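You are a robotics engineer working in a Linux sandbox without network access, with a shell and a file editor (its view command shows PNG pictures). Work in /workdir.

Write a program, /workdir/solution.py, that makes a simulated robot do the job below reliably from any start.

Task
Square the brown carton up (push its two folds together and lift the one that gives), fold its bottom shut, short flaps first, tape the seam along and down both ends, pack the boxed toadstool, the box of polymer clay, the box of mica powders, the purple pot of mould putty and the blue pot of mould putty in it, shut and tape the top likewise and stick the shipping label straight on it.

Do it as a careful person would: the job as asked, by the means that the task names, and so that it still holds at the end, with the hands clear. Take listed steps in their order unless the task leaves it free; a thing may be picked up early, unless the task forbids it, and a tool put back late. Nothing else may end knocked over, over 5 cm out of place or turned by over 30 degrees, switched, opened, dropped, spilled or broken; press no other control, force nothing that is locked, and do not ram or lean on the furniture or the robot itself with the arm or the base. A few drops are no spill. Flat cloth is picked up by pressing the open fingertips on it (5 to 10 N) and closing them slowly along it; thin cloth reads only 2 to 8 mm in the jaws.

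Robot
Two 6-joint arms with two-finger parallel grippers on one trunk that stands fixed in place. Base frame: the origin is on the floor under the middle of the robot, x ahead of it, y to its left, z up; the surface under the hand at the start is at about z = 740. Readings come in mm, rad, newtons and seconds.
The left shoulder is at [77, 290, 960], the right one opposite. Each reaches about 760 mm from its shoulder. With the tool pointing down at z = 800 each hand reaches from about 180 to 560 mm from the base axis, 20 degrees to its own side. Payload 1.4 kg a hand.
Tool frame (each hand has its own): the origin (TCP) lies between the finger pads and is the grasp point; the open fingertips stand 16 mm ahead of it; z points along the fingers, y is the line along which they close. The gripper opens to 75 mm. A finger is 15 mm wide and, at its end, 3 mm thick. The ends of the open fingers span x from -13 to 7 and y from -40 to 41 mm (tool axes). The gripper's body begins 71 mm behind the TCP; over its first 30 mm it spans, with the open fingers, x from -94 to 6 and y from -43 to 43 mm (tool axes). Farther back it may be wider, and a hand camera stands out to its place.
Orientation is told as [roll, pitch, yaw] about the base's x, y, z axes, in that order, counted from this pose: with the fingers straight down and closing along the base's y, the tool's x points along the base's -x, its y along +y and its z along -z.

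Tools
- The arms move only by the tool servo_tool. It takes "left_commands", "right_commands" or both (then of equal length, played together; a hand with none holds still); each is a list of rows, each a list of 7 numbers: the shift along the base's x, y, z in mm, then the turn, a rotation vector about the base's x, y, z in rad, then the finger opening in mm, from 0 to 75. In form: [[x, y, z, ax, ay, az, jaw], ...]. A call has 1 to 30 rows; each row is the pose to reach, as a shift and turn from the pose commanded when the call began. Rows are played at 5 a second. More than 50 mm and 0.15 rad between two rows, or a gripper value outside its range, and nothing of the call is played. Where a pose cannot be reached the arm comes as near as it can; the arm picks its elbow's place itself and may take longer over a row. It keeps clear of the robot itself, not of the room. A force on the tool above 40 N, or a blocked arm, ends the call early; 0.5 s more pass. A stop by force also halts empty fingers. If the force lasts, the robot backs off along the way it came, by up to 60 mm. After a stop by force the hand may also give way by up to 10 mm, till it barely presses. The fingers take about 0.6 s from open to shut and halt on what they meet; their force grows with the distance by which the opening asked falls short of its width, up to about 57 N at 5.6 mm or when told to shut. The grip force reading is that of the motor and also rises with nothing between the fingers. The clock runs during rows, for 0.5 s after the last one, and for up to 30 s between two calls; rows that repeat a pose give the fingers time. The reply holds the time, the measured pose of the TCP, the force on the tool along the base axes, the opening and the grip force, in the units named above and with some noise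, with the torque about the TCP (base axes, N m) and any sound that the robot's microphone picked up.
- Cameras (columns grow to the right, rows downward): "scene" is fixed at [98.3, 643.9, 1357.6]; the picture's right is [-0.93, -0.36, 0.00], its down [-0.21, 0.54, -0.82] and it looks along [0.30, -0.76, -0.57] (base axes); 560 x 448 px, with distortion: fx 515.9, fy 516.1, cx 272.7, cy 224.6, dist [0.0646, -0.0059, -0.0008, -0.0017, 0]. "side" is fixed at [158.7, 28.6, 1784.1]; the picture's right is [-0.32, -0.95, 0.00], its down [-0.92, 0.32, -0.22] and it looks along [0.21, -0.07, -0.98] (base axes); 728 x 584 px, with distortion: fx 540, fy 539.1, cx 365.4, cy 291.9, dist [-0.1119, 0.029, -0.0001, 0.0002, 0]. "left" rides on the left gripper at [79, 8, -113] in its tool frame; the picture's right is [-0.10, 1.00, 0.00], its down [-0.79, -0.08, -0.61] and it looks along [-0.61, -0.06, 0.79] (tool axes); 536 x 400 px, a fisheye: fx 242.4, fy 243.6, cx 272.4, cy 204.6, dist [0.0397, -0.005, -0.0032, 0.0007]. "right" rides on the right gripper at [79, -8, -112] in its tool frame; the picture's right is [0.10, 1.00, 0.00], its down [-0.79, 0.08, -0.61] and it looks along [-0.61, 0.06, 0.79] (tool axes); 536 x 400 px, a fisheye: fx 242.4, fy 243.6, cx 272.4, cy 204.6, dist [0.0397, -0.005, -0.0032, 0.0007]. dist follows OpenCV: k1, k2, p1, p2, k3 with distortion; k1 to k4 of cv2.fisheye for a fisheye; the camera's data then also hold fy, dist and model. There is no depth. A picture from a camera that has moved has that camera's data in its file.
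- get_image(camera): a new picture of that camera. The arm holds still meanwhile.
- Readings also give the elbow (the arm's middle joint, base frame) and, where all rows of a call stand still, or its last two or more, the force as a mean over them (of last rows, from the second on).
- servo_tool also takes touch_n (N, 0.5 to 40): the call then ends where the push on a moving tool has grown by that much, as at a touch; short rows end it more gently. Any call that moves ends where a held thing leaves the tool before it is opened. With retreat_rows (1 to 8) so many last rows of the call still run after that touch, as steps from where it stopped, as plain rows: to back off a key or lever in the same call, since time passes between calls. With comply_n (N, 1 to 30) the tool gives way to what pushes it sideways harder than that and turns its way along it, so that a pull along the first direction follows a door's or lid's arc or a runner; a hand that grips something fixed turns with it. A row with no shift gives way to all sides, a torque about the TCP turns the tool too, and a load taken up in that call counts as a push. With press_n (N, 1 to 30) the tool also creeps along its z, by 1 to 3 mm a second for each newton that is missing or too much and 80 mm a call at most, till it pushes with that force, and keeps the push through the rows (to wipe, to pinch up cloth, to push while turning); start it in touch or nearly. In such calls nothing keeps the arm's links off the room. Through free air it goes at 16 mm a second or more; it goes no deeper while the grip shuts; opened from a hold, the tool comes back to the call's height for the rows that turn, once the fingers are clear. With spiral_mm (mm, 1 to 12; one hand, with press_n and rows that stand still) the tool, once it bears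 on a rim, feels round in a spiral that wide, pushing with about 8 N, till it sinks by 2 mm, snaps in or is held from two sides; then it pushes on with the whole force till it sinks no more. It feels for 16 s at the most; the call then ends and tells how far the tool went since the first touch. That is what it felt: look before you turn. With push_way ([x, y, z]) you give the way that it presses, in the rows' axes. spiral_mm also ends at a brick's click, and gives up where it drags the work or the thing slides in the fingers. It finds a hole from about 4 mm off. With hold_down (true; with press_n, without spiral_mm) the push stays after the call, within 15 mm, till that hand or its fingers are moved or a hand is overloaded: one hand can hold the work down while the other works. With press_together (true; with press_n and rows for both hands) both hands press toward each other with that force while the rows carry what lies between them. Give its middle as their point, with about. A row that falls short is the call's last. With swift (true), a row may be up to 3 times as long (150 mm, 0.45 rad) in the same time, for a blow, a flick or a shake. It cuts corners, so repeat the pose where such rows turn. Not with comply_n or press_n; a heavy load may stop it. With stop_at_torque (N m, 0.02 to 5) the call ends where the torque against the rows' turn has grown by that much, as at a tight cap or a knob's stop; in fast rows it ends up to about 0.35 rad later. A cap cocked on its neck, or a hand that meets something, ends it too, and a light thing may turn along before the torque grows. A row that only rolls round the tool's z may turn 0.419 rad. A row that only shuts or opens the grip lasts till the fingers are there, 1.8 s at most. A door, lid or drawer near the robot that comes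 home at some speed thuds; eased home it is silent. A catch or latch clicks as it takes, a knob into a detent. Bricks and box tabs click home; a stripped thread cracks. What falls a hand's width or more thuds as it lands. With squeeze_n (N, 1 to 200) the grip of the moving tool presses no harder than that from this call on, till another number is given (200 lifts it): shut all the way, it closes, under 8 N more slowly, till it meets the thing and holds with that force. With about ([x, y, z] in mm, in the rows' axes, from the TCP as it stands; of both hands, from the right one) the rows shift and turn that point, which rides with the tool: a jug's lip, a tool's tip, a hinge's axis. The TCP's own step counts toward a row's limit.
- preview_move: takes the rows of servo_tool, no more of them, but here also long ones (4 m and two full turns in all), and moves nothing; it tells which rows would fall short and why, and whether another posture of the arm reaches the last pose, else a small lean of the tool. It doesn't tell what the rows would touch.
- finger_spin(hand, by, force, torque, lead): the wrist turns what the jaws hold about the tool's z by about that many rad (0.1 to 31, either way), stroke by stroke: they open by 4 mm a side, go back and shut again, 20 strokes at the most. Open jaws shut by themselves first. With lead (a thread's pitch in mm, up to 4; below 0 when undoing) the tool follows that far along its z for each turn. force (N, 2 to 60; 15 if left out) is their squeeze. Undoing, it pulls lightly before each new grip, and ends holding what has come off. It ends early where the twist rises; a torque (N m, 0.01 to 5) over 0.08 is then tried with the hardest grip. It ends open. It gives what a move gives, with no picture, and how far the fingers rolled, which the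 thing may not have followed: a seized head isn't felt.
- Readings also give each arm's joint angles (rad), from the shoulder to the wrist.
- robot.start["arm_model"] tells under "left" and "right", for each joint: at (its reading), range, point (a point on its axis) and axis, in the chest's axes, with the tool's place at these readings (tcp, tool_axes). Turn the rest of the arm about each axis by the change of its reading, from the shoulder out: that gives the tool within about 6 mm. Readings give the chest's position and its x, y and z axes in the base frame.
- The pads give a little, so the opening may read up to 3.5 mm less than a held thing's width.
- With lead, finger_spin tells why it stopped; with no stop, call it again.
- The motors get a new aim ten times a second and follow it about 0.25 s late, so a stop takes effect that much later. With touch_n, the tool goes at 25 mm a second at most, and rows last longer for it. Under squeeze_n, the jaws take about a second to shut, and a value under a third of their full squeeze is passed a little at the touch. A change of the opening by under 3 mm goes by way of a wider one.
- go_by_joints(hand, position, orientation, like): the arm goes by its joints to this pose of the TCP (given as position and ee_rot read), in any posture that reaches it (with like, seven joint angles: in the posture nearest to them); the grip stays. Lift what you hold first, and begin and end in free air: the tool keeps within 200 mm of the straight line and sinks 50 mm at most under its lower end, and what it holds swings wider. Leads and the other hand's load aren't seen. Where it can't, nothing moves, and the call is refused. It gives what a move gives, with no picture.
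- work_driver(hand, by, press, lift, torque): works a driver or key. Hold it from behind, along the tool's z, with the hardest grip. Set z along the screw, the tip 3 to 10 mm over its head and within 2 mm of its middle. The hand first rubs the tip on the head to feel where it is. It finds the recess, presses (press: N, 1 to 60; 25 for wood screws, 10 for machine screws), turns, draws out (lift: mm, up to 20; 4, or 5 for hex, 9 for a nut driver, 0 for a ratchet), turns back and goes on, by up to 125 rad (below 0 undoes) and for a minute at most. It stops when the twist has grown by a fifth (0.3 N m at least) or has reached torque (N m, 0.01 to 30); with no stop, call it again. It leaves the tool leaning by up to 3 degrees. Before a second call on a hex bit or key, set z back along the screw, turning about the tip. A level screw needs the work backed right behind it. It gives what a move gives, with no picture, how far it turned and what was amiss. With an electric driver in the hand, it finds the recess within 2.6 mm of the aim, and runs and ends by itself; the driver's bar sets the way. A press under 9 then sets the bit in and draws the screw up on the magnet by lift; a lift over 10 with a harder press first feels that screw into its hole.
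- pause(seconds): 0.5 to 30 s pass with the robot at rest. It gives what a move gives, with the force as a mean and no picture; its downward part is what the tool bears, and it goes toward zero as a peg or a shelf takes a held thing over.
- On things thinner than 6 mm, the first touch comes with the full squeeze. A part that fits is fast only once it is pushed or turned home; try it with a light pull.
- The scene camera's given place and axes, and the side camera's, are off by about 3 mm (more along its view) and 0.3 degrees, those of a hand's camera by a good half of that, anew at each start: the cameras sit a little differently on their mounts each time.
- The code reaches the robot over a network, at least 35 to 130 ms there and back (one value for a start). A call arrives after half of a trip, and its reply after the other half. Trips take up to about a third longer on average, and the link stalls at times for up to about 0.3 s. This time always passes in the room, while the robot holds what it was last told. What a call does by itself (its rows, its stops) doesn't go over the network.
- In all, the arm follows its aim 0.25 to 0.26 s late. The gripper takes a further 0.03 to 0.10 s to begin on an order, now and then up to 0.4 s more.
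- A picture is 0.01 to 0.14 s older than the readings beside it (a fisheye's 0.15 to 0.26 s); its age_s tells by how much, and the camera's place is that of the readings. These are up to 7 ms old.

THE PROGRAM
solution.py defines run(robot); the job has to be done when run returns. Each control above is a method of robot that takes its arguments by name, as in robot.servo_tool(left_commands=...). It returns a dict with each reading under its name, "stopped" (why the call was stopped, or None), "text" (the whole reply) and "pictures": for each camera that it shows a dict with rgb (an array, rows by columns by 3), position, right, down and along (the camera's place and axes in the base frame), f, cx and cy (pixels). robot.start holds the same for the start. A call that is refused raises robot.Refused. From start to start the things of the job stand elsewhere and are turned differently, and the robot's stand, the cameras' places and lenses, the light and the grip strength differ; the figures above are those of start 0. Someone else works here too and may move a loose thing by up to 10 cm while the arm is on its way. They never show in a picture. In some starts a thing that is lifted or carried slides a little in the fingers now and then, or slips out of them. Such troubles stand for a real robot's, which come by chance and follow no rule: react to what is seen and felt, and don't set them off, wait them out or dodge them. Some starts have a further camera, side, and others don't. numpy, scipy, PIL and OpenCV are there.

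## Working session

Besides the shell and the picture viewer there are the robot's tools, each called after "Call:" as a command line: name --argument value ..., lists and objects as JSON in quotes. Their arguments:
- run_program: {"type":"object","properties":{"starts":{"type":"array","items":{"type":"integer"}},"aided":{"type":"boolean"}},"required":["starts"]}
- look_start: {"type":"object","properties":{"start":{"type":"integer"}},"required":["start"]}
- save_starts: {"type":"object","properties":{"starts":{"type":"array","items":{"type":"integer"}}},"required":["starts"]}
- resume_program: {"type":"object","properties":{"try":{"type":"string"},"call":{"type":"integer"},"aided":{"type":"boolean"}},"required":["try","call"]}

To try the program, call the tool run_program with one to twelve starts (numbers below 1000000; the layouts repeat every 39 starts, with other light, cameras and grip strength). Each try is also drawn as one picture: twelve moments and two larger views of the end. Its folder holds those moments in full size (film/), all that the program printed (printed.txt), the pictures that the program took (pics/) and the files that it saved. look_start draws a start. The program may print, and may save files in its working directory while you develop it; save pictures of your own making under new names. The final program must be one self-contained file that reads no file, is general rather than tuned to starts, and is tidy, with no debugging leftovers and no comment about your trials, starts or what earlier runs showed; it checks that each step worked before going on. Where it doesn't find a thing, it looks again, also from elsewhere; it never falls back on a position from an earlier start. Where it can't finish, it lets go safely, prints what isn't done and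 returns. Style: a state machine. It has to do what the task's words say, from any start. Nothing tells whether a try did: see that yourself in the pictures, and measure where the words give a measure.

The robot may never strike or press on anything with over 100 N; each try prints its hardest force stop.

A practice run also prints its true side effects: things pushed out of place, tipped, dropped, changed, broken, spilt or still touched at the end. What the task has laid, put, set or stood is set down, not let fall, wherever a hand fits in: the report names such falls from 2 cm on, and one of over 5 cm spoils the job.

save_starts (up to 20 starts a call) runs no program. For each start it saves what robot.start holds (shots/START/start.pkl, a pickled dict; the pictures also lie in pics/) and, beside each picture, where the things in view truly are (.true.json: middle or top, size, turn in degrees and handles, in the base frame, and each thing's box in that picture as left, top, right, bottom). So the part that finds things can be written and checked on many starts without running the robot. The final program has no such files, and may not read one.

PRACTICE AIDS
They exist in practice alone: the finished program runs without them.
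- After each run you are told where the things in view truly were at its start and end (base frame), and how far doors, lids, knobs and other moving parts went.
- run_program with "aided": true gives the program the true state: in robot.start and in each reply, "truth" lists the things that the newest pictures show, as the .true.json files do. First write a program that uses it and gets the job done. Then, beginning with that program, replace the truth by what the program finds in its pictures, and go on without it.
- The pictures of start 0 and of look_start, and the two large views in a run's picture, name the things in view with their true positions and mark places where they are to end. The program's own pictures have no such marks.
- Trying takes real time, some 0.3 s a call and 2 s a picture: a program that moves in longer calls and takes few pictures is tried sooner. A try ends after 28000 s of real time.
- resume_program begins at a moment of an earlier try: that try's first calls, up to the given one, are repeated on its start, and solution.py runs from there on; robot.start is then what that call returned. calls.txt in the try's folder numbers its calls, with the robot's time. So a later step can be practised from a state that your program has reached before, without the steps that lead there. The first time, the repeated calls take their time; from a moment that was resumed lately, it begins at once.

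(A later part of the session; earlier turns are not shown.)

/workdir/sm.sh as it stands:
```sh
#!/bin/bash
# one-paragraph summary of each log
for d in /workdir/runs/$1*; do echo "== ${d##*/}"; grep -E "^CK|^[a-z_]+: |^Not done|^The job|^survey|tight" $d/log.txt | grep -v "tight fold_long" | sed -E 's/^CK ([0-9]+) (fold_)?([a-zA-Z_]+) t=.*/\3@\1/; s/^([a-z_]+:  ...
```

Call:
run_program --starts '[0,1,3,6,12,17]' --aided true

```text
start 0: the program ran to its end; ended at 615 s after 337 calls; force stops 0; side effects: pk gun is still touched; picture: runs/065_start0/film.png
truly, at the start (base frame, mm): brown carton middle [304.0, -113.0, 742.0], turned -85.0 degrees; boxed toadstool middle [444.0, 34.0, 761.0], turned -29.0 degrees; brown carton inside top [260.0, -116.0, 818.0], turned -85.0 degrees; box of polymer clay middle [561.0, 48.0, 757.0], turned -9.0 degrees; box of mica powders middle [473.0, 170.0, 756.0], turned 106.0 degrees; pot of mould putty middle [385.0, 164.0, 761.0], turned 79.0 degrees; pot of mould putty middle [298.0, 50.0, 761.0], turned 152.0 degrees; shipping label middle [606.0, -346.0, 815.0], turned -109.0 degrees; brown carton back wall middle [316.0, -262.0, 751.0], turned to 178.0 degrees (shut 90.0, open 0.0); brown carton back top flap middle [405.0, -255.0, 751.0], turned to 0.0 degrees (shut 90.0, open 0.0); brown carton front top flap middle [393.0, -106.0, 742.0], turned to 0.0 degrees (shut 90.0, open 0.0); brown carton left wall middle [302.0, -83.0, 748.0], turned to 2.0 degrees (shut 90.0, open 0.0); brown carton back bottom flap middle [228.0, -269.0, 751.0], turned to 0.0 degrees (shut 90.0, open 0.0); brown carton left top flap middle [386.0, -76.0, 748.0], turned to 0.0 degrees (shut 90.0, open 0.0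); brown carton front bottom flap middle [216.0, -120.0, 742.0], turned to 0.0 degrees (shut 90.0, open 0.0); brown carton left bottom flap middle [217.0, -90.0, 748.0], turned to 0.0 degrees (shut 90.0, open 0.0)
truly, at the end (base frame, mm): brown carton middle [334.0, -155.0, 866.0], turned -43.0 degrees; boxed toadstool middle [441.0, 49.0, 761.0], turned -19.0 degrees; brown carton inside top [387.0, -100.0, 911.0], turned -43.0 degrees; box of polymer clay middle [561.0, 48.0, 757.0], turned -9.0 degrees; box of mica powders middle [473.0, 170.0, 756.0], turned 106.0 degrees; pot of mould putty middle [385.0, 164.0, 761.0], turned 79.0 degrees; pot of mould putty middle [265.0, 61.0, 761.0], turned 157.0 degrees; shipping label middle [606.0, -346.0, 815.0], turned -109.0 degrees; red tape gun middle [368.0, -562.0, 864.0], turned 8.0 degrees; brown carton left bottom flap middle [338.0, -54.0, 913.0], turned to 90.0 degrees (shut 90.0, open 0.0); brown carton back bottom flap middle [415.0, -73.0, 917.0], turned to 90.3 degrees (shut 90.0, open 0.0); brown carton front bottom flap middle [360.0, -128.0, 917.0], turned to 90.2 degrees (shut 90.0, open 0.0); short wall middle [495.0, -825.0, 785.0], turned -90.0 degrees; brown carton back wall middle [441.0, -45.0, 866.0], turned to 90.9 degrees (shut 90.0, open 0.0); brown carton left wall middle [310.0, -27.0, 866.0], turned to 89.1 degrees (shut 90.0, open 0.0); brown carton right bottom flap middle [438.0, -147.0, 913.0], turned to 90.0 degrees (shut 90.0, open 0.0)
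truly, parts that move: brown carton back wall turns from 90 (shut) to 0 (open) degrees: 178 at the start, 45 to 178 on the way, 90.9 at the end; brown carton back top flap turns from 90 (shut) to 0 (open) degrees: 0 at the start, -0.9 to 0.6 on the way, 0.3 at the end; brown carton front top flap turns from 90 (shut) to 0 (open) degrees: 0 at the start, 0 to 10.1 on the way, 1 at the end; brown carton left wall turns from 90 (shut) to 0 (open) degrees: 2 at the start, 2 to 135 on the way, 89.1 at the end; brown carton back bottom flap turns from 90 (shut) to 0 (open) degrees: 0 at the start, -22.1 to 90.3 on the way, 90.3 at the end; brown carton left top flap turns from 90 (shut) to 0 (open) degrees: 0 at the start, 0 to 3.7 on the way, 1.1 at the end; brown carton front bottom flap turns from 90 (shut) to 0 (open) degrees: 0 at the start, -13 to 90.3 on the way, 90.2 at the end; brown carton left bottom flap turns from 90 (shut) to 0 (open) degrees: 0 at the start, -0.2 to 135.7 on the way, 90 at the end

start 1: the program ran to its end; ended at 699 s after 407 calls; force stops 0; side effects: none; picture: runs/065_start1/film.png
truly, at the start (base frame, mm): brown carton middle [505.0, 35.0, 742.0], turned -90.0 degrees; boxed toadstool middle [611.0, 346.0, 761.0], turned 155.0 degrees; brown carton inside top [460.0, 35.0, 818.0], turned -90.0 degrees; box of polymer clay middle [553.0, 222.0, 757.0], turned -32.0 degrees; box of mica powders middle [638.0, 186.0, 756.0], turned -100.0 degrees; pot of mould putty middle [460.0, 227.0, 761.0], turned 107.0 degrees; pot of mould putty middle [417.0, 336.0, 761.0], turned 16.0 degrees; shipping label middle [675.0, -285.0, 815.0], turned -90.0 degrees; brown carton left bottom flap middle [420.0, 65.0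, 748.0], turned to 0.0 degrees (shut 90.0, open 0.0); red tape gun middle [469.0, -378.0, 769.0], turned 6.0 degrees; brown carton front bottom flap middle [416.0, 35.0, 742.0], turned to 0.0 degrees (shut 90.0, open 0.0); brown carton left wall middle [505.0, 65.0, 748.0], turned to 2.0 degrees (shut 90.0, open 0.0); brown carton left top flap middle [590.0, 65.0, 748.0], turned to 0.0 degrees (shut 90.0, open 0.0); brown carton right bottom flap middle [420.0, -145.0, 744.0], turned to -0.0 degrees (shut 90.0, open 0.0); brown carton front top flap middle [594.0, 35.0, 742.0], turned to 0.0 degrees (shut 90.0, open 0.0); brown carton back bottom flap middle [416.0, -115.0, 751.0], turned to 0.0 degrees (shut 90.0, open 0.0)
truly, at the end (base frame, mm): brown carton middle [423.0, -91.0, 866.0], turned -27.0 degrees; boxed toadstool middle [611.0, 346.0, 761.0], turned 155.0 degrees; brown carton inside top [458.0, -22.0, 911.0], turned -27.0 degrees; box of polymer clay middle [553.0, 222.0, 757.0], turned -32.0 degrees; box of mica powders middle [638.0, 189.0, 756.0], turned -100.0 degrees; pot of mould putty middle [460.0, 227.0, 761.0], turned 107.0 degrees; pot of mould putty middle [417.0, 336.0, 761.0], turned 16.0 degrees; shipping label middle [675.0, -285.0, 815.0], turned -90.0 degrees; brown carton left bottom flap middle [398.0, 7.0, 913.0], turned to 90.0 degrees (shut 90.0, open 0.0); brown carton left wall middle [364.0, 25.0, 866.0], turned to 88.2 degrees (shut 90.0, open 0.0); brown carton back bottom flap middle [479.0, 10.0, 917.0], turned to 90.3 degrees (shut 90.0, open 0.0); brown carton front bottom flap middle [440.0, -57.0, 917.0], turned to 90.3 degrees (shut 90.0, open 0.0); brown carton back wall middle [496.0, 45.0, 866.0], turned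 to 91.8 degrees (shut 90.0, open 0.0); brown carton left top flap middle [364.0, 25.0, 782.0], turned to 0.0 degrees (shut 90.0, open 0.0); brown carton right bottom flap middle [521.0, -53.0, 913.0], turned to 90.0 degrees (shut 90.0, open 0.0); brown carton back top flap middle [496.0, 44.0, 778.0], turned to 0.7 degrees (shut 90.0, open 0.0)
truly, parts that move: brown carton left bottom flap turns from 90 (shut) to 0 (open) degrees: 0 at the start, -0.8 to 136 on the way, 90 at the end; brown carton front bottom flap turns from 90 (shut) to 0 (open) degrees: 0 at the start, -14.1 to 90.3 on the way, 90.3 at the end; brown carton left wall turns from 90 (shut) to 0 (open) degrees: 2 at the start, 2 to 135 on the way, 88.2 at the end; brown carton left top flap turns from 90 (shut) to 0 (open) degrees: 0 at the start, 0 to 0 on the way, 0 at the end; brown carton right bottom flap turns from 90 (shut) to 0 (open) degrees: -0 at the start, -0 to 132.4 on the way, 90 at the end; brown carton front top flap turns from 90 (shut) to 0 (open) degrees: 0 at the start, -0.6 to 4.9 on the way, 0.2 at the end; brown carton back bottom flap turns from 90 (shut) to 0 (open) degrees: 0 at the start, -18.3 to 90.3 on the way, 90.3 at the end; brown carton back wall turns from 90 (shut) to 0 (open) degrees: 178 at the start, 45 to 178 on the way, 91.8 at the end

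start 3: the program ran to its end; ended at 961 s after 548 calls; force stops 0; side effects: pk carton back bottom is still touched; pk gun is still touched; picture: runs/065_start3/film.png
truly, at the start (base frame, mm): brown carton middle [454.0, -55.0, 742.0], turned -109.0 degrees; boxed toadstool middle [372.0, 129.0, 761.0], turned -9.0 degrees; brown carton inside top [411.0, -40.0, 818.0], turned -109.0 degrees; box of polymer clay middle [295.0, 237.0, 757.0], turned 101.0 degrees; box of mica powders middle [521.0, 131.0, 756.0], turned 147.0 degrees; pot of mould putty middle [392.0, 237.0, 761.0], turned 87.0 degrees; pot of mould putty middle [539.0, 247.0, 761.0], turned -63.0 degrees; shipping label middle [684.0, -383.0, 815.0], turned -68.0 degrees; brown carton back bottom flap middle [321.0, -167.0, 751.0], turned to 0.0 degrees (shut 90.0, open 0.0); brown carton front bottom flap middle [370.0, -26.0, 742.0], turned to 0.0 degrees (shut 90.0, open 0.0); brown carton back wall middle [405.0, -196.0, 751.0], turned to 178.0 degrees (shut 90.0, open 0.0); brown carton left bottom flap middle [383.0, 1.0, 748.0], turned to 0.0 degrees (shut 90.0, open 0.0); brown carton left wall middle [463.0, -26.0, 748.0], turned to 2.0 degrees (shut 90.0, open 0.0); brown carton back top flap middle [489.0, -225.0, 751.0], turned to 0.0 degrees (shut 90.0, open 0.0); brown carton front top flap middle [538.0, -84.0, 742.0], turned to 0.0 degrees (shut 90.0, open 0.0); brown carton left top flap middle [544.0, -54.0, 748.0], turned to 0.0 degrees (shut 90.0, open 0.0)
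truly, at the end (base frame, mm): brown carton middle [423.0, -119.0, 866.0], turned -25.0 degrees; boxed toadstool middle [372.0, 129.0, 761.0], turned -9.0 degrees; brown carton inside top [455.0, -50.0, 911.0], turned -25.0 degrees; box of polymer clay middle [295.0, 237.0, 757.0], turned 101.0 degrees; box of mica powders middle [521.0, 131.0, 756.0], turned 147.0 degrees; pot of mould putty middle [392.0, 237.0, 761.0], turned 87.0 degrees; pot of mould putty middle [539.0, 247.0, 761.0], turned -63.0 degrees; shipping label middle [684.0, -383.0, 815.0], turned -68.0 degrees; brown carton back bottom flap middle [476.0, -17.0, 917.0], turned to 90.3 degrees (shut 90.0, open 0.0); brown carton left bottom flap middle [395.0, -23.0, 913.0], turned to 90.0 degrees (shut 90.0, open 0.0); red tape gun middle [293.0, 13.0, 1046.0], turned -30.0 degrees; brown carton back wall middle [492.0, 18.0, 866.0], turned to 92.0 degrees (shut 90.0, open 0.0); brown carton left wall middle [361.0, -5.0, 866.0], turned to 88.0 degrees (shut 90.0, open 0.0); brown carton front bottom flap middle [439.0, -85.0, 917.0], turned to 90.2 degrees (shut 90.0, open 0.0); brown carton right bottom flap middle [520.0, -78.0, 913.0], turned to 90.0 degrees (shut 90.0, open 0.0); brown carton back top flap middle [492.0, 18.0, 778.0], turned to -0.3 degrees (shut 90.0, open 0.0)
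truly, parts that move: brown carton back bottom flap turns from 90 (shut) to 0 (open) degrees: 0 at the start, -17.6 to 90.3 on the way, 90.3 at the end; brown carton front bottom flap turns from 90 (shut) to 0 (open) degrees: 0 at the start, -13.3 to 90.3 on the way, 90.2 at the end; brown carton back wall turns from 90 (shut) to 0 (open) degrees: 178 at the start, 45 to 178 on the way, 92 at the end; brown carton left bottom flap turns from 90 (shut) to 0 (open) degrees: 0 at the start, 0 to 133.9 on the way, 90 at the end; brown carton left wall turns from 90 (shut) to 0 (open) degrees: 2 at the start, 2 to 104.1 on the way, 88 at the end; brown carton back top flap turns from 90 (shut) to 0 (open) degrees: 0 at the start, -0.4 to 0.6 on the way, -0.3 at the end; brown carton front top flap turns from 90 (shut) to 0 (open) degrees: 0 at the start, 0 to 6 on the way, 3.7 at the end; brown carton left top flap turns from 90 (shut) to 0 (open) degrees: 0 at the start, 0 to 0 on the way, 0 at the end

start 6: the program ran to its end; ended at 729 s after 419 calls; force stops 0; side effects: none; picture: runs/065_start6/film.png
truly, at the start (base frame, mm): brown carton middle [353.0, -194.0, 742.0], turned -80.0 degrees; boxed toadstool middle [392.0, 20.0, 761.0], turned 4.0 degrees; brown carton inside top [309.0, -202.0, 818.0], turned -80.0 degrees; box of polymer clay middle [399.0, 141.0, 757.0], turned 68.0 degrees; box of mica powders middle [488.0, -4.0, 756.0], turned 62.0 degrees; pot of mould putty middle [269.0, 30.0, 761.0], turned -147.0 degrees; pot of mould putty middle [270.0, 128.0, 761.0], turned 116.0 degrees; shipping label middle [707.0, -439.0, 815.0], turned -128.0 degrees; brown carton left wall middle [347.0, -165.0, 748.0], turned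 to 2.0 degrees (shut 90.0, open 0.0); brown carton left bottom flap middle [264.0, -180.0, 748.0], turned to 0.0 degrees (shut 90.0, open 0.0); brown carton front bottom flap middle [265.0, -210.0, 742.0], turned to 0.0 degrees (shut 90.0, open 0.0); brown carton left top flap middle [431.0, -150.0, 748.0], turned to 0.0 degrees (shut 90.0, open 0.0); brown carton front top flap middle [440.0, -179.0, 742.0], turned to 0.0 degrees (shut 90.0, open 0.0); brown carton back wall middle [379.0, -342.0, 751.0], turned to 178.0 degrees (shut 90.0, open 0.0); brown carton back bottom flap middle [292.0, -358.0, 751.0], turned to 0.0 degrees (shut 90.0, open 0.0); brown carton right wall middle [385.0, -372.0, 744.0], turned to 2.0 degrees (shut 90.0, open 0.0)
truly, at the end (base frame, mm): brown carton middle [354.0, -206.0, 866.0], turned -46.0 degrees; boxed toadstool middle [389.0, 48.0, 761.0], turned -12.0 degrees; brown carton inside top [409.0, -153.0, 911.0], turned -46.0 degrees; box of polymer clay middle [399.0, 141.0, 757.0], turned 68.0 degrees; box of mica powders middle [488.0, -4.0, 756.0], turned 62.0 degrees; pot of mould putty middle [269.0, 30.0, 761.0], turned -147.0 degrees; pot of mould putty middle [270.0, 128.0, 761.0], turned 116.0 degrees; shipping label middle [707.0, -439.0, 815.0], turned -128.0 degrees; brown carton left bottom flap middle [363.0, -106.0, 913.0], turned to 89.8 degrees (shut 90.0, open 0.0); brown carton back bottom flap middle [440.0, -129.0, 917.0], turned to 90.1 degrees (shut 90.0, open 0.0); brown carton front bottom flap middle [381.0, -180.0, 917.0], turned to 90.2 degrees (shut 90.0, open 0.0); brown carton left wall middle [337.0, -77.0, 866.0], turned to 88.4 degrees (shut 90.0, open 0.0); brown carton back wall middle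 [468.0, -103.0, 866.0], turned to 91.6 degrees (shut 90.0, open 0.0); brown carton right bottom flap middle [459.0, -204.0, 913.0], turned to 89.8 degrees (shut 90.0, open 0.0); brown carton right wall middle [485.0, -232.0, 866.0], turned to 88.4 degrees (shut 90.0, open 0.0); brown carton left top flap middle [337.0, -77.0, 782.0], turned to 0.2 degrees (shut 90.0, open 0.0)
truly, parts that move: brown carton left wall turns from 90 (shut) to 0 (open) degrees: 2 at the start, 2 to 135 on the way, 88.4 at the end; brown carton left bottom flap turns from 90 (shut) to 0 (open) degrees: 0 at the start, -1.2 to 131 on the way, 89.8 at the end; brown carton front bottom flap turns from 90 (shut) to 0 (open) degrees: 0 at the start, -13.9 to 90.3 on the way, 90.2 at the end; brown carton left top flap turns from 90 (shut) to 0 (open) degrees: 0 at the start, 0 to 0.3 on the way, 0.2 at the end; brown carton front top flap turns from 90 (shut) to 0 (open) degrees: 0 at the start, 0 to 2.2 on the way, 0.4 at the end; brown carton back wall turns from 90 (shut) to 0 (open) degrees: 178 at the start, 45 to 178 on the way, 91.6 at the end; brown carton back bottom flap turns from 90 (shut) to 0 (open) degrees: 0 at the start, -20.7 to 90.3 on the way, 90.1 at the end; brown carton right wall turns from 90 (shut) to 0 (open) degrees: 2 at the start, 2 to 135 on the way, 88.4 at the end

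start 12: the program ran to its end; ended at 780 s after 481 calls; force stops 1, the hardest at 40 N; side effects: none; picture: runs/065_start12/film.png
truly, at the start (base frame, mm): brown carton middle [472.0, -22.0, 742.0], turned -77.0 degrees; boxed toadstool middle [517.0, 166.0, 761.0], turned 159.0 degrees; brown carton inside top [428.0, -32.0, 818.0], turned -77.0 degrees; box of polymer clay middle [404.0, 241.0, 757.0], turned 113.0 degrees; box of mica powders middle [603.0, 194.0, 756.0], turned 75.0 degrees; pot of mould putty middle [348.0, 100.0, 761.0], turned -169.0 degrees; pot of mould putty middle [317.0, 232.0, 761.0], turned -6.0 degrees; shipping label middle [670.0, -359.0, 815.0], turned -123.0 degrees; brown carton front bottom flap middle [385.0, -41.0, 742.0], turned to 0.0 degrees (shut 90.0, open 0.0); brown carton left bottom flap middle [382.0, -11.0, 748.0], turned to 0.0 degrees (shut 90.0, open 0.0); brown carton back bottom flap middle [418.0, -188.0, 751.0], turned to 0.0 degrees (shut 90.0, open 0.0); brown carton left wall middle [465.0, 7.0, 748.0], turned to 2.0 degrees (shut 90.0, open 0.0); brown carton back wall middle [505.0, -168.0, 751.0], turned to 178.0 degrees (shut 90.0, open 0.0); brown carton left top flap middle [548.0, 26.0, 748.0], turned to 0.0 degrees (shut 90.0, open 0.0); brown carton front top flap middle [558.0, -3.0, 742.0], turned to 0.0 degrees (shut 90.0, open 0.0); brown carton back top flap middle [591.0, -149.0, 751.0], turned to 0.0 degrees (shut 90.0, open 0.0)
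truly, at the end (base frame, mm): brown carton middle [372.0, -104.0, 866.0], turned -31.0 degrees; boxed toadstool middle [517.0, 166.0, 761.0], turned 159.0 degrees; brown carton inside top [411.0, -38.0, 911.0], turned -31.0 degrees; box of polymer clay middle [404.0, 241.0, 757.0], turned 113.0 degrees; box of mica powders middle [603.0, 194.0, 756.0], turned 75.0 degrees; pot of mould putty middle [331.0, 118.0, 761.0], turned -177.0 degrees; pot of mould putty middle [317.0, 232.0, 761.0], turned -6.0 degrees; shipping label middle [670.0, -359.0, 815.0], turned -123.0 degrees; brown carton back bottom flap middle [435.0, -7.0, 917.0], turned to 90.3 degrees (shut 90.0, open 0.0); brown carton front bottom flap middle [392.0, -71.0, 917.0], turned to 90.2 degrees (shut 90.0, open 0.0); brown carton right bottom flap middle [473.0, -73.0, 913.0], turned to 90.0 degrees (shut 90.0, open 0.0); brown carton left bottom flap middle [354.0, -5.0, 913.0], turned to 90.0 degrees (shut 90.0, open 0.0); brown carton back wall middle [454.0, 26.0, 866.0], turned to 91.6 degrees (shut 90.0, open 0.0); brown carton left wall middle [321.0, 16.0, 866.0], turned to 88.4 degrees (shut 90.0, open 0.0); brown carton right wall middle [505.0, -94.0, 866.0], turned to 88.4 degrees (shut 90.0, open 0.0); brown carton back top flap middle [454.0, 26.0, 778.0], turned to 0.0 degrees (shut 90.0, open 0.0)
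truly, parts that move: brown carton front bottom flap turns from 90 (shut) to 0 (open) degrees: 0 at the start, -13.5 to 90.3 on the way, 90.2 at the end; brown carton left bottom flap turns from 90 (shut) to 0 (open) degrees: 0 at the start, -0.5 to 150.2 on the way, 90 at the end; brown carton back bottom flap turns from 90 (shut) to 0 (open) degrees: 0 at the start, -20.8 to 90.3 on the way, 90.3 at the end; brown carton left wall turns from 90 (shut) to 0 (open) degrees: 2 at the start, 2 to 135 on the way, 88.4 at the end; brown carton back wall turns from 90 (shut) to 0 (open) degrees: 178 at the start, 45 to 178 on the way, 91.6 at the end; brown carton left top flap turns from 90 (shut) to 0 (open) degrees: 0 at the start, 0 to 0.9 on the way, 0.8 at the end; brown carton front top flap turns from 90 (shut) to 0 (open) degrees: 0 at the start, 0 to 2 on the way, 0.8 at the end; brown carton back top flap turns from 90 (shut) to 0 (open) degrees: 0 at the start, -0.5 to 0.3 on the way, 0 at the end

start 17: the program ran to its end; ended at 1153 s after 657 calls; force stops 0; side effects: pk gun is still touched; picture: runs/065_start17/film.png
truly, at the start (base frame, mm): brown carton middle [384.0, -173.0, 742.0], turned -87.0 degrees; boxed toadstool middle [444.0, -9.0, 761.0], turned 9.0 degrees; brown carton inside top [340.0, -176.0, 818.0], turned -87.0 degrees; box of polymer clay middle [433.0, 74.0, 757.0], turned 176.0 degrees; box of mica powders middle [519.0, 118.0, 756.0], turned -94.0 degrees; pot of mould putty middle [275.0, 40.0, 761.0], turned -77.0 degrees; pot of mould putty middle [306.0, 150.0, 761.0], turned 179.0 degrees; shipping label middle [611.0, -432.0, 815.0], turned -84.0 degrees; brown carton back bottom flap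 middle [303.0, -328.0, 751.0], turned to 0.0 degrees (shut 90.0, open 0.0); brown carton front bottom flap middle [296.0, -178.0, 742.0], turned to 0.0 degrees (shut 90.0, open 0.0); brown carton left bottom flap middle [298.0, -148.0, 748.0], turned to 0.0 degrees (shut 90.0, open 0.0); brown carton back wall middle [392.0, -323.0, 751.0], turned to 178.0 degrees (shut 90.0, open 0.0); brown carton right bottom flap middle [309.0, -357.0, 744.0], turned to -0.0 degrees (shut 90.0, open 0.0); brown carton left wall middle [383.0, -143.0, 748.0], turned to 2.0 degrees (shut 90.0, open 0.0); brown carton right wall middle [394.0, -353.0, 744.0], turned to 2.0 degrees (shut 90.0, open 0.0); brown carton back top flap middle [481.0, -318.0, 751.0], turned to 0.0 degrees (shut 90.0, open 0.0)
truly, at the end (base frame, mm): brown carton middle [433.0, -163.0, 792.0], turned -58.0 degrees; boxed toadstool middle [491.0, 28.0, 761.0], turned 20.0 degrees; brown carton inside top [367.0, -204.0, 748.0], turned -58.0 degrees; box of polymer clay middle [434.0, 75.0, 757.0], turned 177.0 degrees; box of mica powders middle [519.0, 118.0, 756.0], turned -94.0 degrees; pot of mould putty middle [275.0, 40.0, 761.0], turned -77.0 degrees; pot of mould putty middle [306.0, 150.0, 761.0], turned 179.0 degrees; shipping label middle [611.0, -432.0, 815.0], turned -84.0 degrees; red tape gun middle [339.0, -255.0, 1150.0], turned -64.0 degrees; brown carton left top flap middle [313.0, -115.0, 878.0], turned to 1.0 degrees (shut 90.0, open 0.0); brown carton back top flap middle [305.0, -248.0, 882.0], turned to -0.2 degrees (shut 90.0, open 0.0); brown carton front top flap middle [433.0, -163.0, 881.0], turned to 0.6 degrees (shut 90.0, open 0.0); brown carton right top flap middle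 [426.0, -296.0, 878.0], turned to -0.9 degrees (shut 90.0, open 0.0); brown carton left wall middle [312.0, -115.0, 793.0], turned to 88.1 degrees (shut 90.0, open 0.0); brown carton back wall middle [305.0, -248.0, 793.0], turned to 91.9 degrees (shut 90.0, open 0.0); brown carton left bottom flap middle [333.0, -147.0, 746.0], turned to 89.7 degrees (shut 90.0, open 0.0)
truly, parts that move: brown carton back bottom flap turns from 90 (shut) to 0 (open) degrees: 0 at the start, -21.3 to 90.3 on the way, 89.7 at the end; brown carton front bottom flap turns from 90 (shut) to 0 (open) degrees: 0 at the start, -13.6 to 90.3 on the way, 89.9 at the end; brown carton left bottom flap turns from 90 (shut) to 0 (open) degrees: 0 at the start, -1.9 to 133.2 on the way, 89.7 at the end; brown carton back wall turns from 90 (shut) to 0 (open) degrees: 178 at the start, 45 to 178 on the way, 91.9 at the end; brown carton right bottom flap turns from 90 (shut) to 0 (open) degrees: -0 at the start, -0 to 131.7 on the way, 89.7 at the end; brown carton left wall turns from 90 (shut) to 0 (open) degrees: 2 at the start, 2 to 135 on the way, 88.1 at the end; brown carton right wall turns from 90 (shut) to 0 (open) degrees: 2 at the start, 2 to 135 on the way, 88.1 at the end; brown carton back top flap turns from 90 (shut) to 0 (open) degrees: 0 at the start, -0.9 to 0.4 on the way, -0.2 at the end
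```

```bash
cd /workdir; ./sm.sh 065
```

```text
== 065_start0
survey (306,-188,94) (-4,-1,-1,0) 0.77 (1,2,0,0) (3,1,0,0) (-1,1,1,0) (-1,1,0,0) (-1,1,1,0) (-1,1,1,0) (-1,0,1,0) park_gun@77 square@104 stand_up@135 short@159 short@184 short@211 long@234 tape@263 [[tape: a pose is out of reach]] recover@297 [[recover: a pose is out of reach]] recover@308 [[recover: stopped in row 5 (right hand): the arm was blocked; the commanded pose is now the measured one]] recover@313 [[recover: something is in the way of the tape gun]] recover@326 [[recover: something is in the way of the tape gun]] recover@337 Not done: packing the box of polymer c 

== 065_start1
survey (506,-37,90) (1,3,0,0) 0.85 (0,0,0,0) (-1,0,0,0) (1,0,0,0) (1,0,0,0) (1,0,-2,0) (1,1,0,0) (1,1,0,0) park_gun@79 square@103 stand_up@133 short@154 short@173 [[fold_short_flap: a pose is out of reach]] recover@187 [[recover: a pose is out of reach]] recover@192 [[recover: a pose is out of reach]] recover@197 short@227 short@250 long@269 tape@297 long@353 [[fold_long_flaps: the left hand has no hold of the flap]] recover@358 long@402 [[fold_long_flaps: the left hand has no hold of the flap]] recover@407 Not done: packing the box of polymer c 

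== 065_start12
survey (488,-89,102) (-1,5,0,0) 0.77 (2,1,0,0) (1,1,0,0) (0,0,0,0) (0,0,0,0) (-1,0,-1,0) (0,-1,0,0) (0,-1,0,0) park_gun@78 square@103 square@140 [[square: stopped in row 11 (right hand): the force on the tool passed its limit at 40 N (the readings are from after the stop); the commanded pose is now the measured one]] recover@152 square@194 stand_up@223 short@246 short@266 short@287 short@306 long@327 tape@352 [[tape: the tape gun is held up]] recover@384 long@433 [[fold_long_flaps: the left hand finds no posture for its work]] recover@435 long@456 [[fold_long_flaps: the left hand finds no posture for its work]] recover@458 long@479 [[fold_long_flaps: the left hand finds no posture for its work]] recover@481 Not done: shutting and taping the bott 

== 065_start17
survey (387,-243,92) (0,5,0,0) 0.70 (0,1,0,0) (0,1,0,0) (1,-1,0,0) (0,-1,0,0) (1,0,0,0) (-1,0,0,0) (0,0,0,0) park_gun@75 square@101 stand_up@130 short@154 short@179 short@206 long@228 tape@254 [[tape: the tape gun is held up]] recover@288 tape@345 turn_over@405 turn_over@446 turn_over@485 turn_over@524 turn_over@562 turn_over@601 turn_over@638 None@657 Not done: packing the box of polymer c 

== 065_start3
survey (425,-121,71) (-4,5,0,0) 0.75 (0,0,-1,0) (0,0,0,0) (1,0,0,0) (1,-1,0,0) (1,0,1,0) (1,-1,0,0) (0,-1,0,0) park_gun@75 square@99 stand_up@127 short@146 short@168 short@188 short@207 long@230 tape@255 [[tape: the tape gun is held up]] recover@287 long@330 [[fold_long_flaps: the left hand has no hold of the flap]] recover@335 long@382 [[fold_long_flaps: the left hand has no hold of the flap]] recover@388 tape@428 [[tape: the tape gun is held up]] recover@461 tape@515 [[tape: the tape gun is held up]] recover@548 Not done: shutting and taping the bott 

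== 065_start6
survey (359,-271,100) (-7,-4,0,0) 0.70 (-2,-1,-1,0) (-1,1,0,0) (2,0,0,0) (1,0,0,0) (2,-1,-1,0) (1,0,0,0) (2,0,0,0) park_gun@73 square@98 stand_up@127 short@151 short@172 short@196 long@217 tape@245 [[tape: the tape gun is held up]] recover@279 long@337 [[fold_long_flaps: the left hand has no hold of the flap]] recover@342 long@365 [[fold_long_flaps: the left hand has no hold of the flap]] recover@372 long@394 [[fold_long_flaps: the left hand finds no posture for its work]] recover@396 long@417 [[fold_long_flaps: the left hand finds no posture for its work]] recover@419 Not done: shutting and taping the bott 
```

```bash
cd /workdir && for s in 0 1 3 6 12 17; do echo "== $s"; grep -E " roll | in hand|see_load|trouble|^TROUBLE" runs/065_start$s/log.txt | sed -E 's/(rip\+?){2,}/rip*/g; s/ (lb|rb|lw|lt|ft|bt)=[0-9-]+//g; s/right hand out of reachapproached as far as the arm can/OOR/' | cut -c1-150 | head -$([ $s = 17 ] && echo 16 || echo 11); done
```

```text
== 0
29 see_load gun (550,-219,-1) guess (-2,1,1,5) err - 48/79/0% 
  in hand [ 1.2 -0.3 -5. ] [1.2 0.2 0.1]
30 roll bb=90 fb=90 (333,-156,866|136,90) l(-12,14,-1)w44 r(1,-2,-1)w22 rip*
31 roll bb=90 fb=90 (333,-156,866|136,90) l(-13,13,-1)w44 r(-1,-1,0)w22 rip*
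32 roll bb=90 fb=90 (333,-156,866|136,90) l(0,1,-2)w0 r(1,-1,0)w22 rip*
33 roll bb=90 fb=90 (333,-156,866|137,90) l(-2,1,-2)w0 r(1,-3,-1)w22 rip*
34 roll bb=90 fb=90 (333,-156,866|137,90) l(-2,1,-2)w0 r(0,-3,-2)w22 rip
TROUBLE [('tape', 1726), ('move', 460), ('play', 503)] OOR: row 8 (row 8: the arm would mee
35 trouble bb=90 fb=90 (333,-156,866|137,90) l(0,0,0)w0 r(0,0,0)w22 
TROUBLE [('recover', 1202), ('let_go', 1189), ('lay', 1621), ('go', 1270), ('follow', 469), ('play', 503)] snap+OOR: row 7 (row 7: the arm would mee
36 trouble bb=90 fb=90 (334,-155,866|137,90) l(-1,1,0)w75 r(0,0,0)w22 
== 1
TROUBLE [('fold_short_flap', 1530), ('move', 460), ('play', 503)] left hand out of reachapproached as far as the arm can: row 5 (row 5: the arm would 
19 trouble bb=-6 fb=-12 (413,-93,866|151,87) l(0,0,0)w2 r(0,0,1)w0 
TROUBLE [('recover', 1202), ('let_go', 1185), ('back_off', 1198), ('move', 460), ('play', 503)] left hand out of reachapproached as far as the arm can
20 trouble bb=-6 (409,-108,866|160,90) l(0,0,0)w13 r(3,3,7)w10 
TROUBLE [('recover', 1202), ('let_go', 1185), ('back_off', 1198), ('move', 460), ('play', 503)] left hand out of reachapproached as far as the arm can
21 trouble bb=-6 (406,-108,866|159,90) l(0,0,0)w23 r(1,1,3)w20 
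44 see_load gun (622,-61,1) guess (1,-2,-1,4) err - 56/98/9% 
  in hand [-1.3  0.7 -2.8] [-1.1 -0.3  0.7]
45 roll bb=90 fb=90 (400,-86,866|157,90) l(-15,5,2)w44 r(3,-2,0)w22 rip*
46 roll bb=90 fb=90 (400,-86,866|157,90) l(-14,4,2)w44 r(0,0,-2)w22 rip*
47 roll bb=90 fb=90 (400,-87,866|157,90) l(0,0,-2)w0 r(1,-2,-1)w22 rip*
== 3
33 see_load gun (591,-73,0) guess (0,-2,-1,-1) err - 43/72/0% 
  in hand [-0.4 -1.9  1.7] [-0.6  2.2 -0.7]
34 roll bb=90 fb=90 (370,-98,866|157,90) l(-16,7,0)w45 r(0,1,-1)w22 rip*
35 roll bb=90 fb=90 (370,-98,866|157,90) l(-16,7,0)w45 r(3,0,2)w22 rip*
36 roll bb=90 fb=90 (370,-98,866|157,90) l(1,1,-3)w0 r(2,-1,0)w22 rip*
37 roll bb=90 fb=90 (370,-98,866|157,90) l(1,1,-2)w0 r(27,-41,22)w22 rip
TROUBLE [('tape', 1723), ('roll', 1700)] 
38 trouble bb=90 fb=90 (370,-98,866|157,90) l(1,1,-2)w0 r(27,-41,22)w22 
TROUBLE [('fold_long_flaps', 1561), ('check_grip', 1136)] 
53 trouble bb=90 fb=90 (397,-108,866|156,90) l(0,-1,0)w0 r(-1,1,-2)w75 
TROUBLE [('fold_long_flaps', 1561), ('check_grip', 1136)] 
== 6
30 see_load gun (534,-264,0) guess (2,1,0,4) err - 56/77/0% 
  in hand [-1.  -1.6 -3.4] [ 0.2 -0.  -0.4]
31 roll bb=90 fb=90 (326,-185,866|133,90) l(-15,15,0)w44 r(-1,0,-1)w22 rip*
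32 roll bb=90 fb=90 (327,-184,866|133,90) l(-15,14,0)w44 r(-3,0,-1)w22 rip*
33 roll bb=90 fb=90 (327,-184,866|133,90) l(-1,2,-1)w0 r(-1,-1,-1)w22 rip*
34 roll bb=90 fb=90 (326,-185,866|133,90) l(-2,3,-1)w0 r(3,-6,14)w22 rip
35 roll bb=90 fb=90 (327,-184,866|133,90) l(-3,3,-1)w0 r(12,6,59)w22 
TROUBLE [('tape', 1724), ('roll', 1700)] 
36 trouble bb=90 fb=90 (327,-184,866|133,90) l(-3,3,-1)w0 r(12,6,59)w22 
TROUBLE [('fold_long_flaps', 1561), ('check_grip', 1136)] 
49 trouble bb=90 fb=90 (354,-206,866|134,90) l(-1,0,-1)w0 r(0,0,-1)w75 
== 12
TROUBLE [('square', 1432), ('move', 460), ('play', 503)] stopped in row 11 (right hand): the force on the tool passed its limit at 40 N (the readin
13 trouble  (488,-69,742|100,0) l(0,0,0)w0 r(0,0,0)w14 
54 see_load gun (596,-115,0) guess (2,1,0,-1) err - 54/80/0% 
  in hand [-1.7 -3.3  0.8] [-0.4  1.  -0.6]
55 roll bb=90 fb=90 (372,-104,866|149,90) l(-16,8,1)w45 r(-1,2,-1)w22 rip*
56 roll bb=90 fb=90 (372,-104,866|149,90) l(-16,8,0)w45 r(2,0,1)w22 rip*
57 roll bb=90 fb=90 (372,-104,866|149,90) l(0,0,-2)w0 r(-1,0,-1)w22 rip*
58 roll bb=90 fb=90 (372,-105,866|149,90) l(-1,0,-2)w0 r(22,-44,23)w22 rip
TROUBLE [('tape', 1723), ('roll', 1700)] 
59 trouble bb=90 fb=90 (372,-105,866|149,90) l(-1,0,-2)w0 r(22,-44,23)w22 
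TROUBLE [('fold_long_flaps', 1557), ('choose', 1254)] 
== 17
29 see_load gun (522,-272,0) guess (-1,-2,0,-3) err - 61/82/0% 
  in hand [-1.2 -1.9  1.7] [-0.1  2.5 -0.4]
30 roll bb=90 fb=90 (309,-203,866|133,90) l(-14,14,0)w45 r(2,1,0)w22 rip*
31 roll bb=90 fb=90 (309,-203,866|133,90) l(-14,14,0)w45 r(-1,0,0)w22 rip*
32 roll bb=90 fb=90 (309,-203,866|133,90) l(1,1,-3)w0 r(0,-5,-1)w22 rip*
33 roll bb=90 fb=90 (308,-204,866|133,90) l(0,0,-3)w0 r(5,-2,18)w22 rip
34 roll bb=90 fb=90 (308,-204,866|133,90) l(0,0,-3)w0 r(12,5,64)w22 
TROUBLE [('tape', 1724), ('roll', 1700)] 
35 trouble bb=90 fb=90 (308,-204,866|133,90) l(0,0,-3)w0 r(12,5,64)w22 
48 see_load gun (538,-285,0) guess (0,-1,0,-1) err - 61/71/0% 
  in hand [-1.  -1.7  0.7] [ 0.1  1.9 -0.5]
49 roll bb=90 fb=90 (323,-216,866|134,90) l(0,1,1)w45 r(1,0,1)w22 rip*
50 roll bb=90 fb=90 (323,-216,866|134,90) l(-1,0,1)w45 r(0,1,1)w22 rip*
51 roll bb=90 fb=90 (323,-216,866|134,90) l(0,0,-3)w0 r(-1,-2,-1)w22 rip*
52 roll bb=90 fb=90 (323,-216,866|134,90) l(-1,-1,-3)w0 r(5,-2,17)w22 rip
53 roll bb=90 fb=90 (331,-219,866|136,90) l(0,-1,-3)w0 r(0,-4,1)w22 rip
```

```bash
cd /workdir && ls && wc -l src/* && cat src/10_geometry.py
```

```text
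all.sh
dev
lib0.py
mk.sh
old
pics
runs
shots
sm.sh
solution.py
src
start0
syn
   235 src/10_geometry.py
   280 src/20_arm.py
   275 src/30_things.py
   306 src/40_eyes.py
   853 src/50_job.py
  1949 total
import math
from collections import Counter, namedtuple
from contextlib import suppress
from copy import copy
from dataclasses import dataclass, field, replace
from functools import cached_property

import cv2
import numpy as np
from scipy.spatial.transform import Rotation, Slerp

X, Y, Z = LEVEL = np.eye(3)
DOWN = np.diag([-1.0, 1.0, -1.0])
NO_PUSH = np.zeros(3)
RANDOM = np.random.default_rng(0)


class Trouble(Exception):
    """A step did not work out."""


# ---------------------------------------------------------------- geometry

def vec(*values):
    return np.array(values, float)


def norm(v):
    return np.linalg.norm(v, axis=-1)


def unit(v):
    v = np.asarray(v, float)
    return v / norm(v)[..., None]


def sin(degrees):
    return np.sin(np.radians(degrees))


def cos(degrees):
    return np.cos(np.radians(degrees))


def bearing(v):
    return math.degrees(math.atan2(v[1], v[0]))


def rot(v):
    """Rotation matrix of a rotation vector."""
    return cv2.Rodrigues(np.asarray(v, float))[0]


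def rotvec(R):
    return Rotation.from_matrix(R).as_rotvec()


def turn(axis, degrees):
    return rot(unit(axis) * math.radians(degrees))


def about(axis, angle):
    """Rotations by angles in rad about the axis numbered 0, 1 or 2."""
    i, j = (axis + 1) % 3, (axis + 2) % 3
    R = np.zeros(np.shape(angle) + (3, 3))
    R[..., axis, axis] = 1
    R[..., i, i] = R[..., j, j] = np.cos(angle)
    R[..., j, i] = np.sin(angle)
    R[..., i, j] = -R[..., j, i]
    return R


def tool_axes(z, y=None, x=None):
    """Tool orientation with the fingers along z, and y (or x) as near as can be to the one given."""
    z = unit(z)
    y = np.cross(z, x) if y is None else y
    y = unit(y - z * np.dot(y, z))
    return np.column_stack([np.cross(y, z), y, z])


def closing_along(line, step=6):
    """All tool orientations whose fingers close along a line."""
    first = tool_axes(np.cross(line, vec(0.3, 0.5, 0.8)), y=line)
    return np.array([turn(line, a) @ first @ turn(Z, b) for a in range(0, 360, step) for b in (0, 180)])


NUDGES = np.array([turn(turn(Z, a) @ X, b) for b in range(0, 60, 3) for a in range(0, 360, 20)])
ANY_WAY = Rotation.random(8000, random_state=1).as_matrix()


class Chain:
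    """Kinematics of one arm: a turning base, three pitch joints, a wrist yaw and a roll. Takes arrays of poses."""
    JOINTS = [0, 1, 3, 4, 5, 6]
    SHOULDER, UPPER, FORE, LINK = 20.0, 264.0, vec(245, 0, 60), 74.0
    WRIST = vec(-44, 0, -166.3)
    AHEAD = np.array([[0.0, 0, 1], [0, 1, 0], [-1, 0, 0]])

    def __init__(self, start, side):
        model = start["arm_model"][side]
        self.sign = 1 if side == "left" else -1
        self.base = vec(*model["point"][0][:2], model["point"][1][2]) + start["chest position"]
        low, high = np.array(model["range"])[self.JOINTS].T
        self.low = low + vec(0.1, -0.6 - low[1], 0.36, 0.07, 0.1, 0.12)
        self.high = high - vec(0.1, 0.1, 0.1, 0.07, 0.1, 0.12)
        self.tilt = LEVEL

    def moved(self, error):
        """The same arm on a base that is shifted (three values) and tilted (two)."""
        chain = copy(self)
        chain.base, chain.tilt = self.base + error[:3], rot((*error[3:], 0))
        return chain

    def forward(self, q):
        """The TCP, the tool's axes, and a point and the axis of each joint."""
        s = self.sign
        q = np.moveaxis(q, -1, 0)
        plane = self.tilt @ about(2, -s * q[0])
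        link = plane @ about(1, q[1] + q[2] + q[3] - math.pi / 2)
        hand = link @ about(2, s * (q[4] - math.pi / 2))
        R = hand @ about(0, -s * q[5]) @ self.AHEAD
        shoulder = self.base + self.SHOULDER * plane[..., 0]
        elbow = shoulder + self.UPPER * (plane @ about(1, q[1]))[..., 2]
        pitch = elbow + plane @ about(1, q[1] + q[2] - math.pi / 2) @ self.FORE
        wrist = pitch + self.LINK * link[..., 0]
        points = np.broadcast_arrays(self.base, shoulder, elbow, pitch, wrist, wrist)
        axes = np.broadcast_arrays(-s * Z, *[plane[..., 1]] * 3, s * link[..., 2], -s * hand[..., 0])
        return wrist - R @ self.WRIST, R, np.stack(points, -2), np.stack(axes, -2)

    def inverse(self, p, R):
        """Joint angles for a pose of the TCP, whatever their limits; the elbow's goes below zero out of reach."""
        s = self.sign
        x, y, z = np.moveaxis((p + R @ self.WRIST - self.base) @ self.tilt, -1, 0)
        heading = np.arctan2(y, x)
        M = about(2, -heading) @ self.tilt.T @ R @ self.AHEAD.T
        pitch = np.arctan2(-M[..., 2, 0], M[..., 0, 0])
        out = np.hypot(x, y) - self.SHOULDER - self.LINK * np.cos(pitch)
        up = z + self.LINK * np.sin(pitch)
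        fore, crank = norm(self.FORE), math.atan2(self.FORE[2], self.FORE[0])
        c = (out * out + up * up - self.UPPER ** 2 - fore ** 2) / (2 * self.UPPER * fore)
        bend = np.arccos(np.clip(c, -1, 1)) - 2 * np.maximum(c - 1, 0)
        lift = np.arctan2(out, up) - np.arctan2(fore * np.sin(bend), self.UPPER + fore * np.cos(bend))
        return np.stack([-s * heading, lift, bend + crank, pitch - lift - bend - crank + math.pi / 2,
                         math.pi / 2 + s * np.arcsin(np.clip(M[..., 1, 0], -1, 1)),
                         -s * np.arctan2(-M[..., 1, 2], M[..., 1, 1])], -1)

    def slack(self, q):
        """The least distance (rad) of any joint from its limits."""
        return np.minimum(q - self.low, self.high - q).min(-1)


class Block:
    """An oriented box of some colour."""
    SIGNS = np.array([(i, j, k) for i in (-1, 1) for j in (-1, 1) for k in (-1, 1)])

    def __init__(self, colour, centre, size, axes=LEVEL):
        self.colour, self.centre, self.half, self.axes = colour, np.array(centre, float), np.array(size, float) / 2, axes

    def beyond(self, local):
        return np.abs(local) - self.half

    def distance(self, points):
        """How far points lie outside it; below zero inside."""
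        d = self.beyond((points - self.centre) @ self.axes)
        inside = np.minimum(np.maximum(np.maximum(d[..., 0], d[..., 1]), d[..., 2]), 0)
        np.maximum(d, 0, out=d)
        return np.sqrt(np.einsum("...i,...i", d, d)) + inside

    def corners(self):
        return self.centre + (self.SIGNS * self.half) @ self.axes.T

    def spans(self, origin, rays):
        """For each ray and each of the three limits the middle and half the length of the stretch within it."""
        return -origin / rays, self.half / np.abs(rays)

    def entry(self, origin, rays):
        """How far rays from one origin go till they meet it."""
        middle, half = self.spans((origin - self.centre) @ self.axes, rays @ self.axes + 1e-9)
        first, last = (middle - half).max(-1), (middle + half).min(-1)
        return np.where((first < last) & (first > 0), first, np.inf)

    def outline(self):
        points, tangents = [], []
        for axis, half in zip(np.eye(3), self.half):
            count = int(math.sqrt(half) * 1.3) * (half > 5)
            for corner in self.SIGNS[self.SIGNS @ axis < 0] * self.half:
                points.append(corner + np.outer((2 * np.arange(count) + 1) / max(count, 1) * half, axis))
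                tangents.append(np.tile(axis, (count, 1)))
        return np.concatenate(points), np.concatenate(tangents)

    def edges(self):
        """Points on its edges, and the edges' directions there."""
        points, tangents = self.outline()
        return self.centre + points @ self.axes.T, tangents @ self.axes.T


class Drum(Block):
    """A cylinder about its third axis."""

    def beyond(self, local):
        out = norm(local[..., :2]) - self.half[0]
        return np.stack([out, np.minimum(out, 0), np.abs(local[..., 2]) - self.half[2]], -1)

    def spans(self, origin, rays):
        middle, half = super().spans(origin, rays)
        square = (rays[:, :2] ** 2).sum(-1, keepdims=True)
        middle[:, :2] = -(rays[:, :2] @ origin[:2, None]) / square
        half[:, :2] = np.sqrt(np.maximum(middle[:, :1] ** 2 - (origin[:2] @ origin[:2] - self.half[0] ** 2) / square, 0))
        return middle, half

    def outline(self):
        axes = about(2, np.radians(np.arange(0, 720, 12)))
        return axes[:, :, 0] * self.half[0] + np.outer(np.repeat((-1, 1), 30), self.half[2] * Z), axes[:, :, 1]


def all_of(sets):
    """Joins tuples of arrays part by part."""
    return [np.concatenate(part) for part in zip(*sets)]


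def gaps(centres, radii, blocks):
    """For each ball the gap to the nearest block."""
    flat = centres.reshape(-1, 3)
    least = np.full(len(flat), 500.0)
    for block in blocks:
        np.minimum(least, block.distance(flat), out=least)
    return least.reshape(centres.shape[:-1]) - radii


def gaps_between(centres, radii, others, other_radii):
    """For each ball the gap to the nearest of some other balls."""
    square = ((centres ** 2).sum(-1)[..., None] + (others ** 2).sum(-1)[..., None, :]
              - 2 * centres @ np.swapaxes(others, -1, -2))
    return (np.sqrt(np.maximum(square, 0)) - other_radii).min(-1) - radii
```

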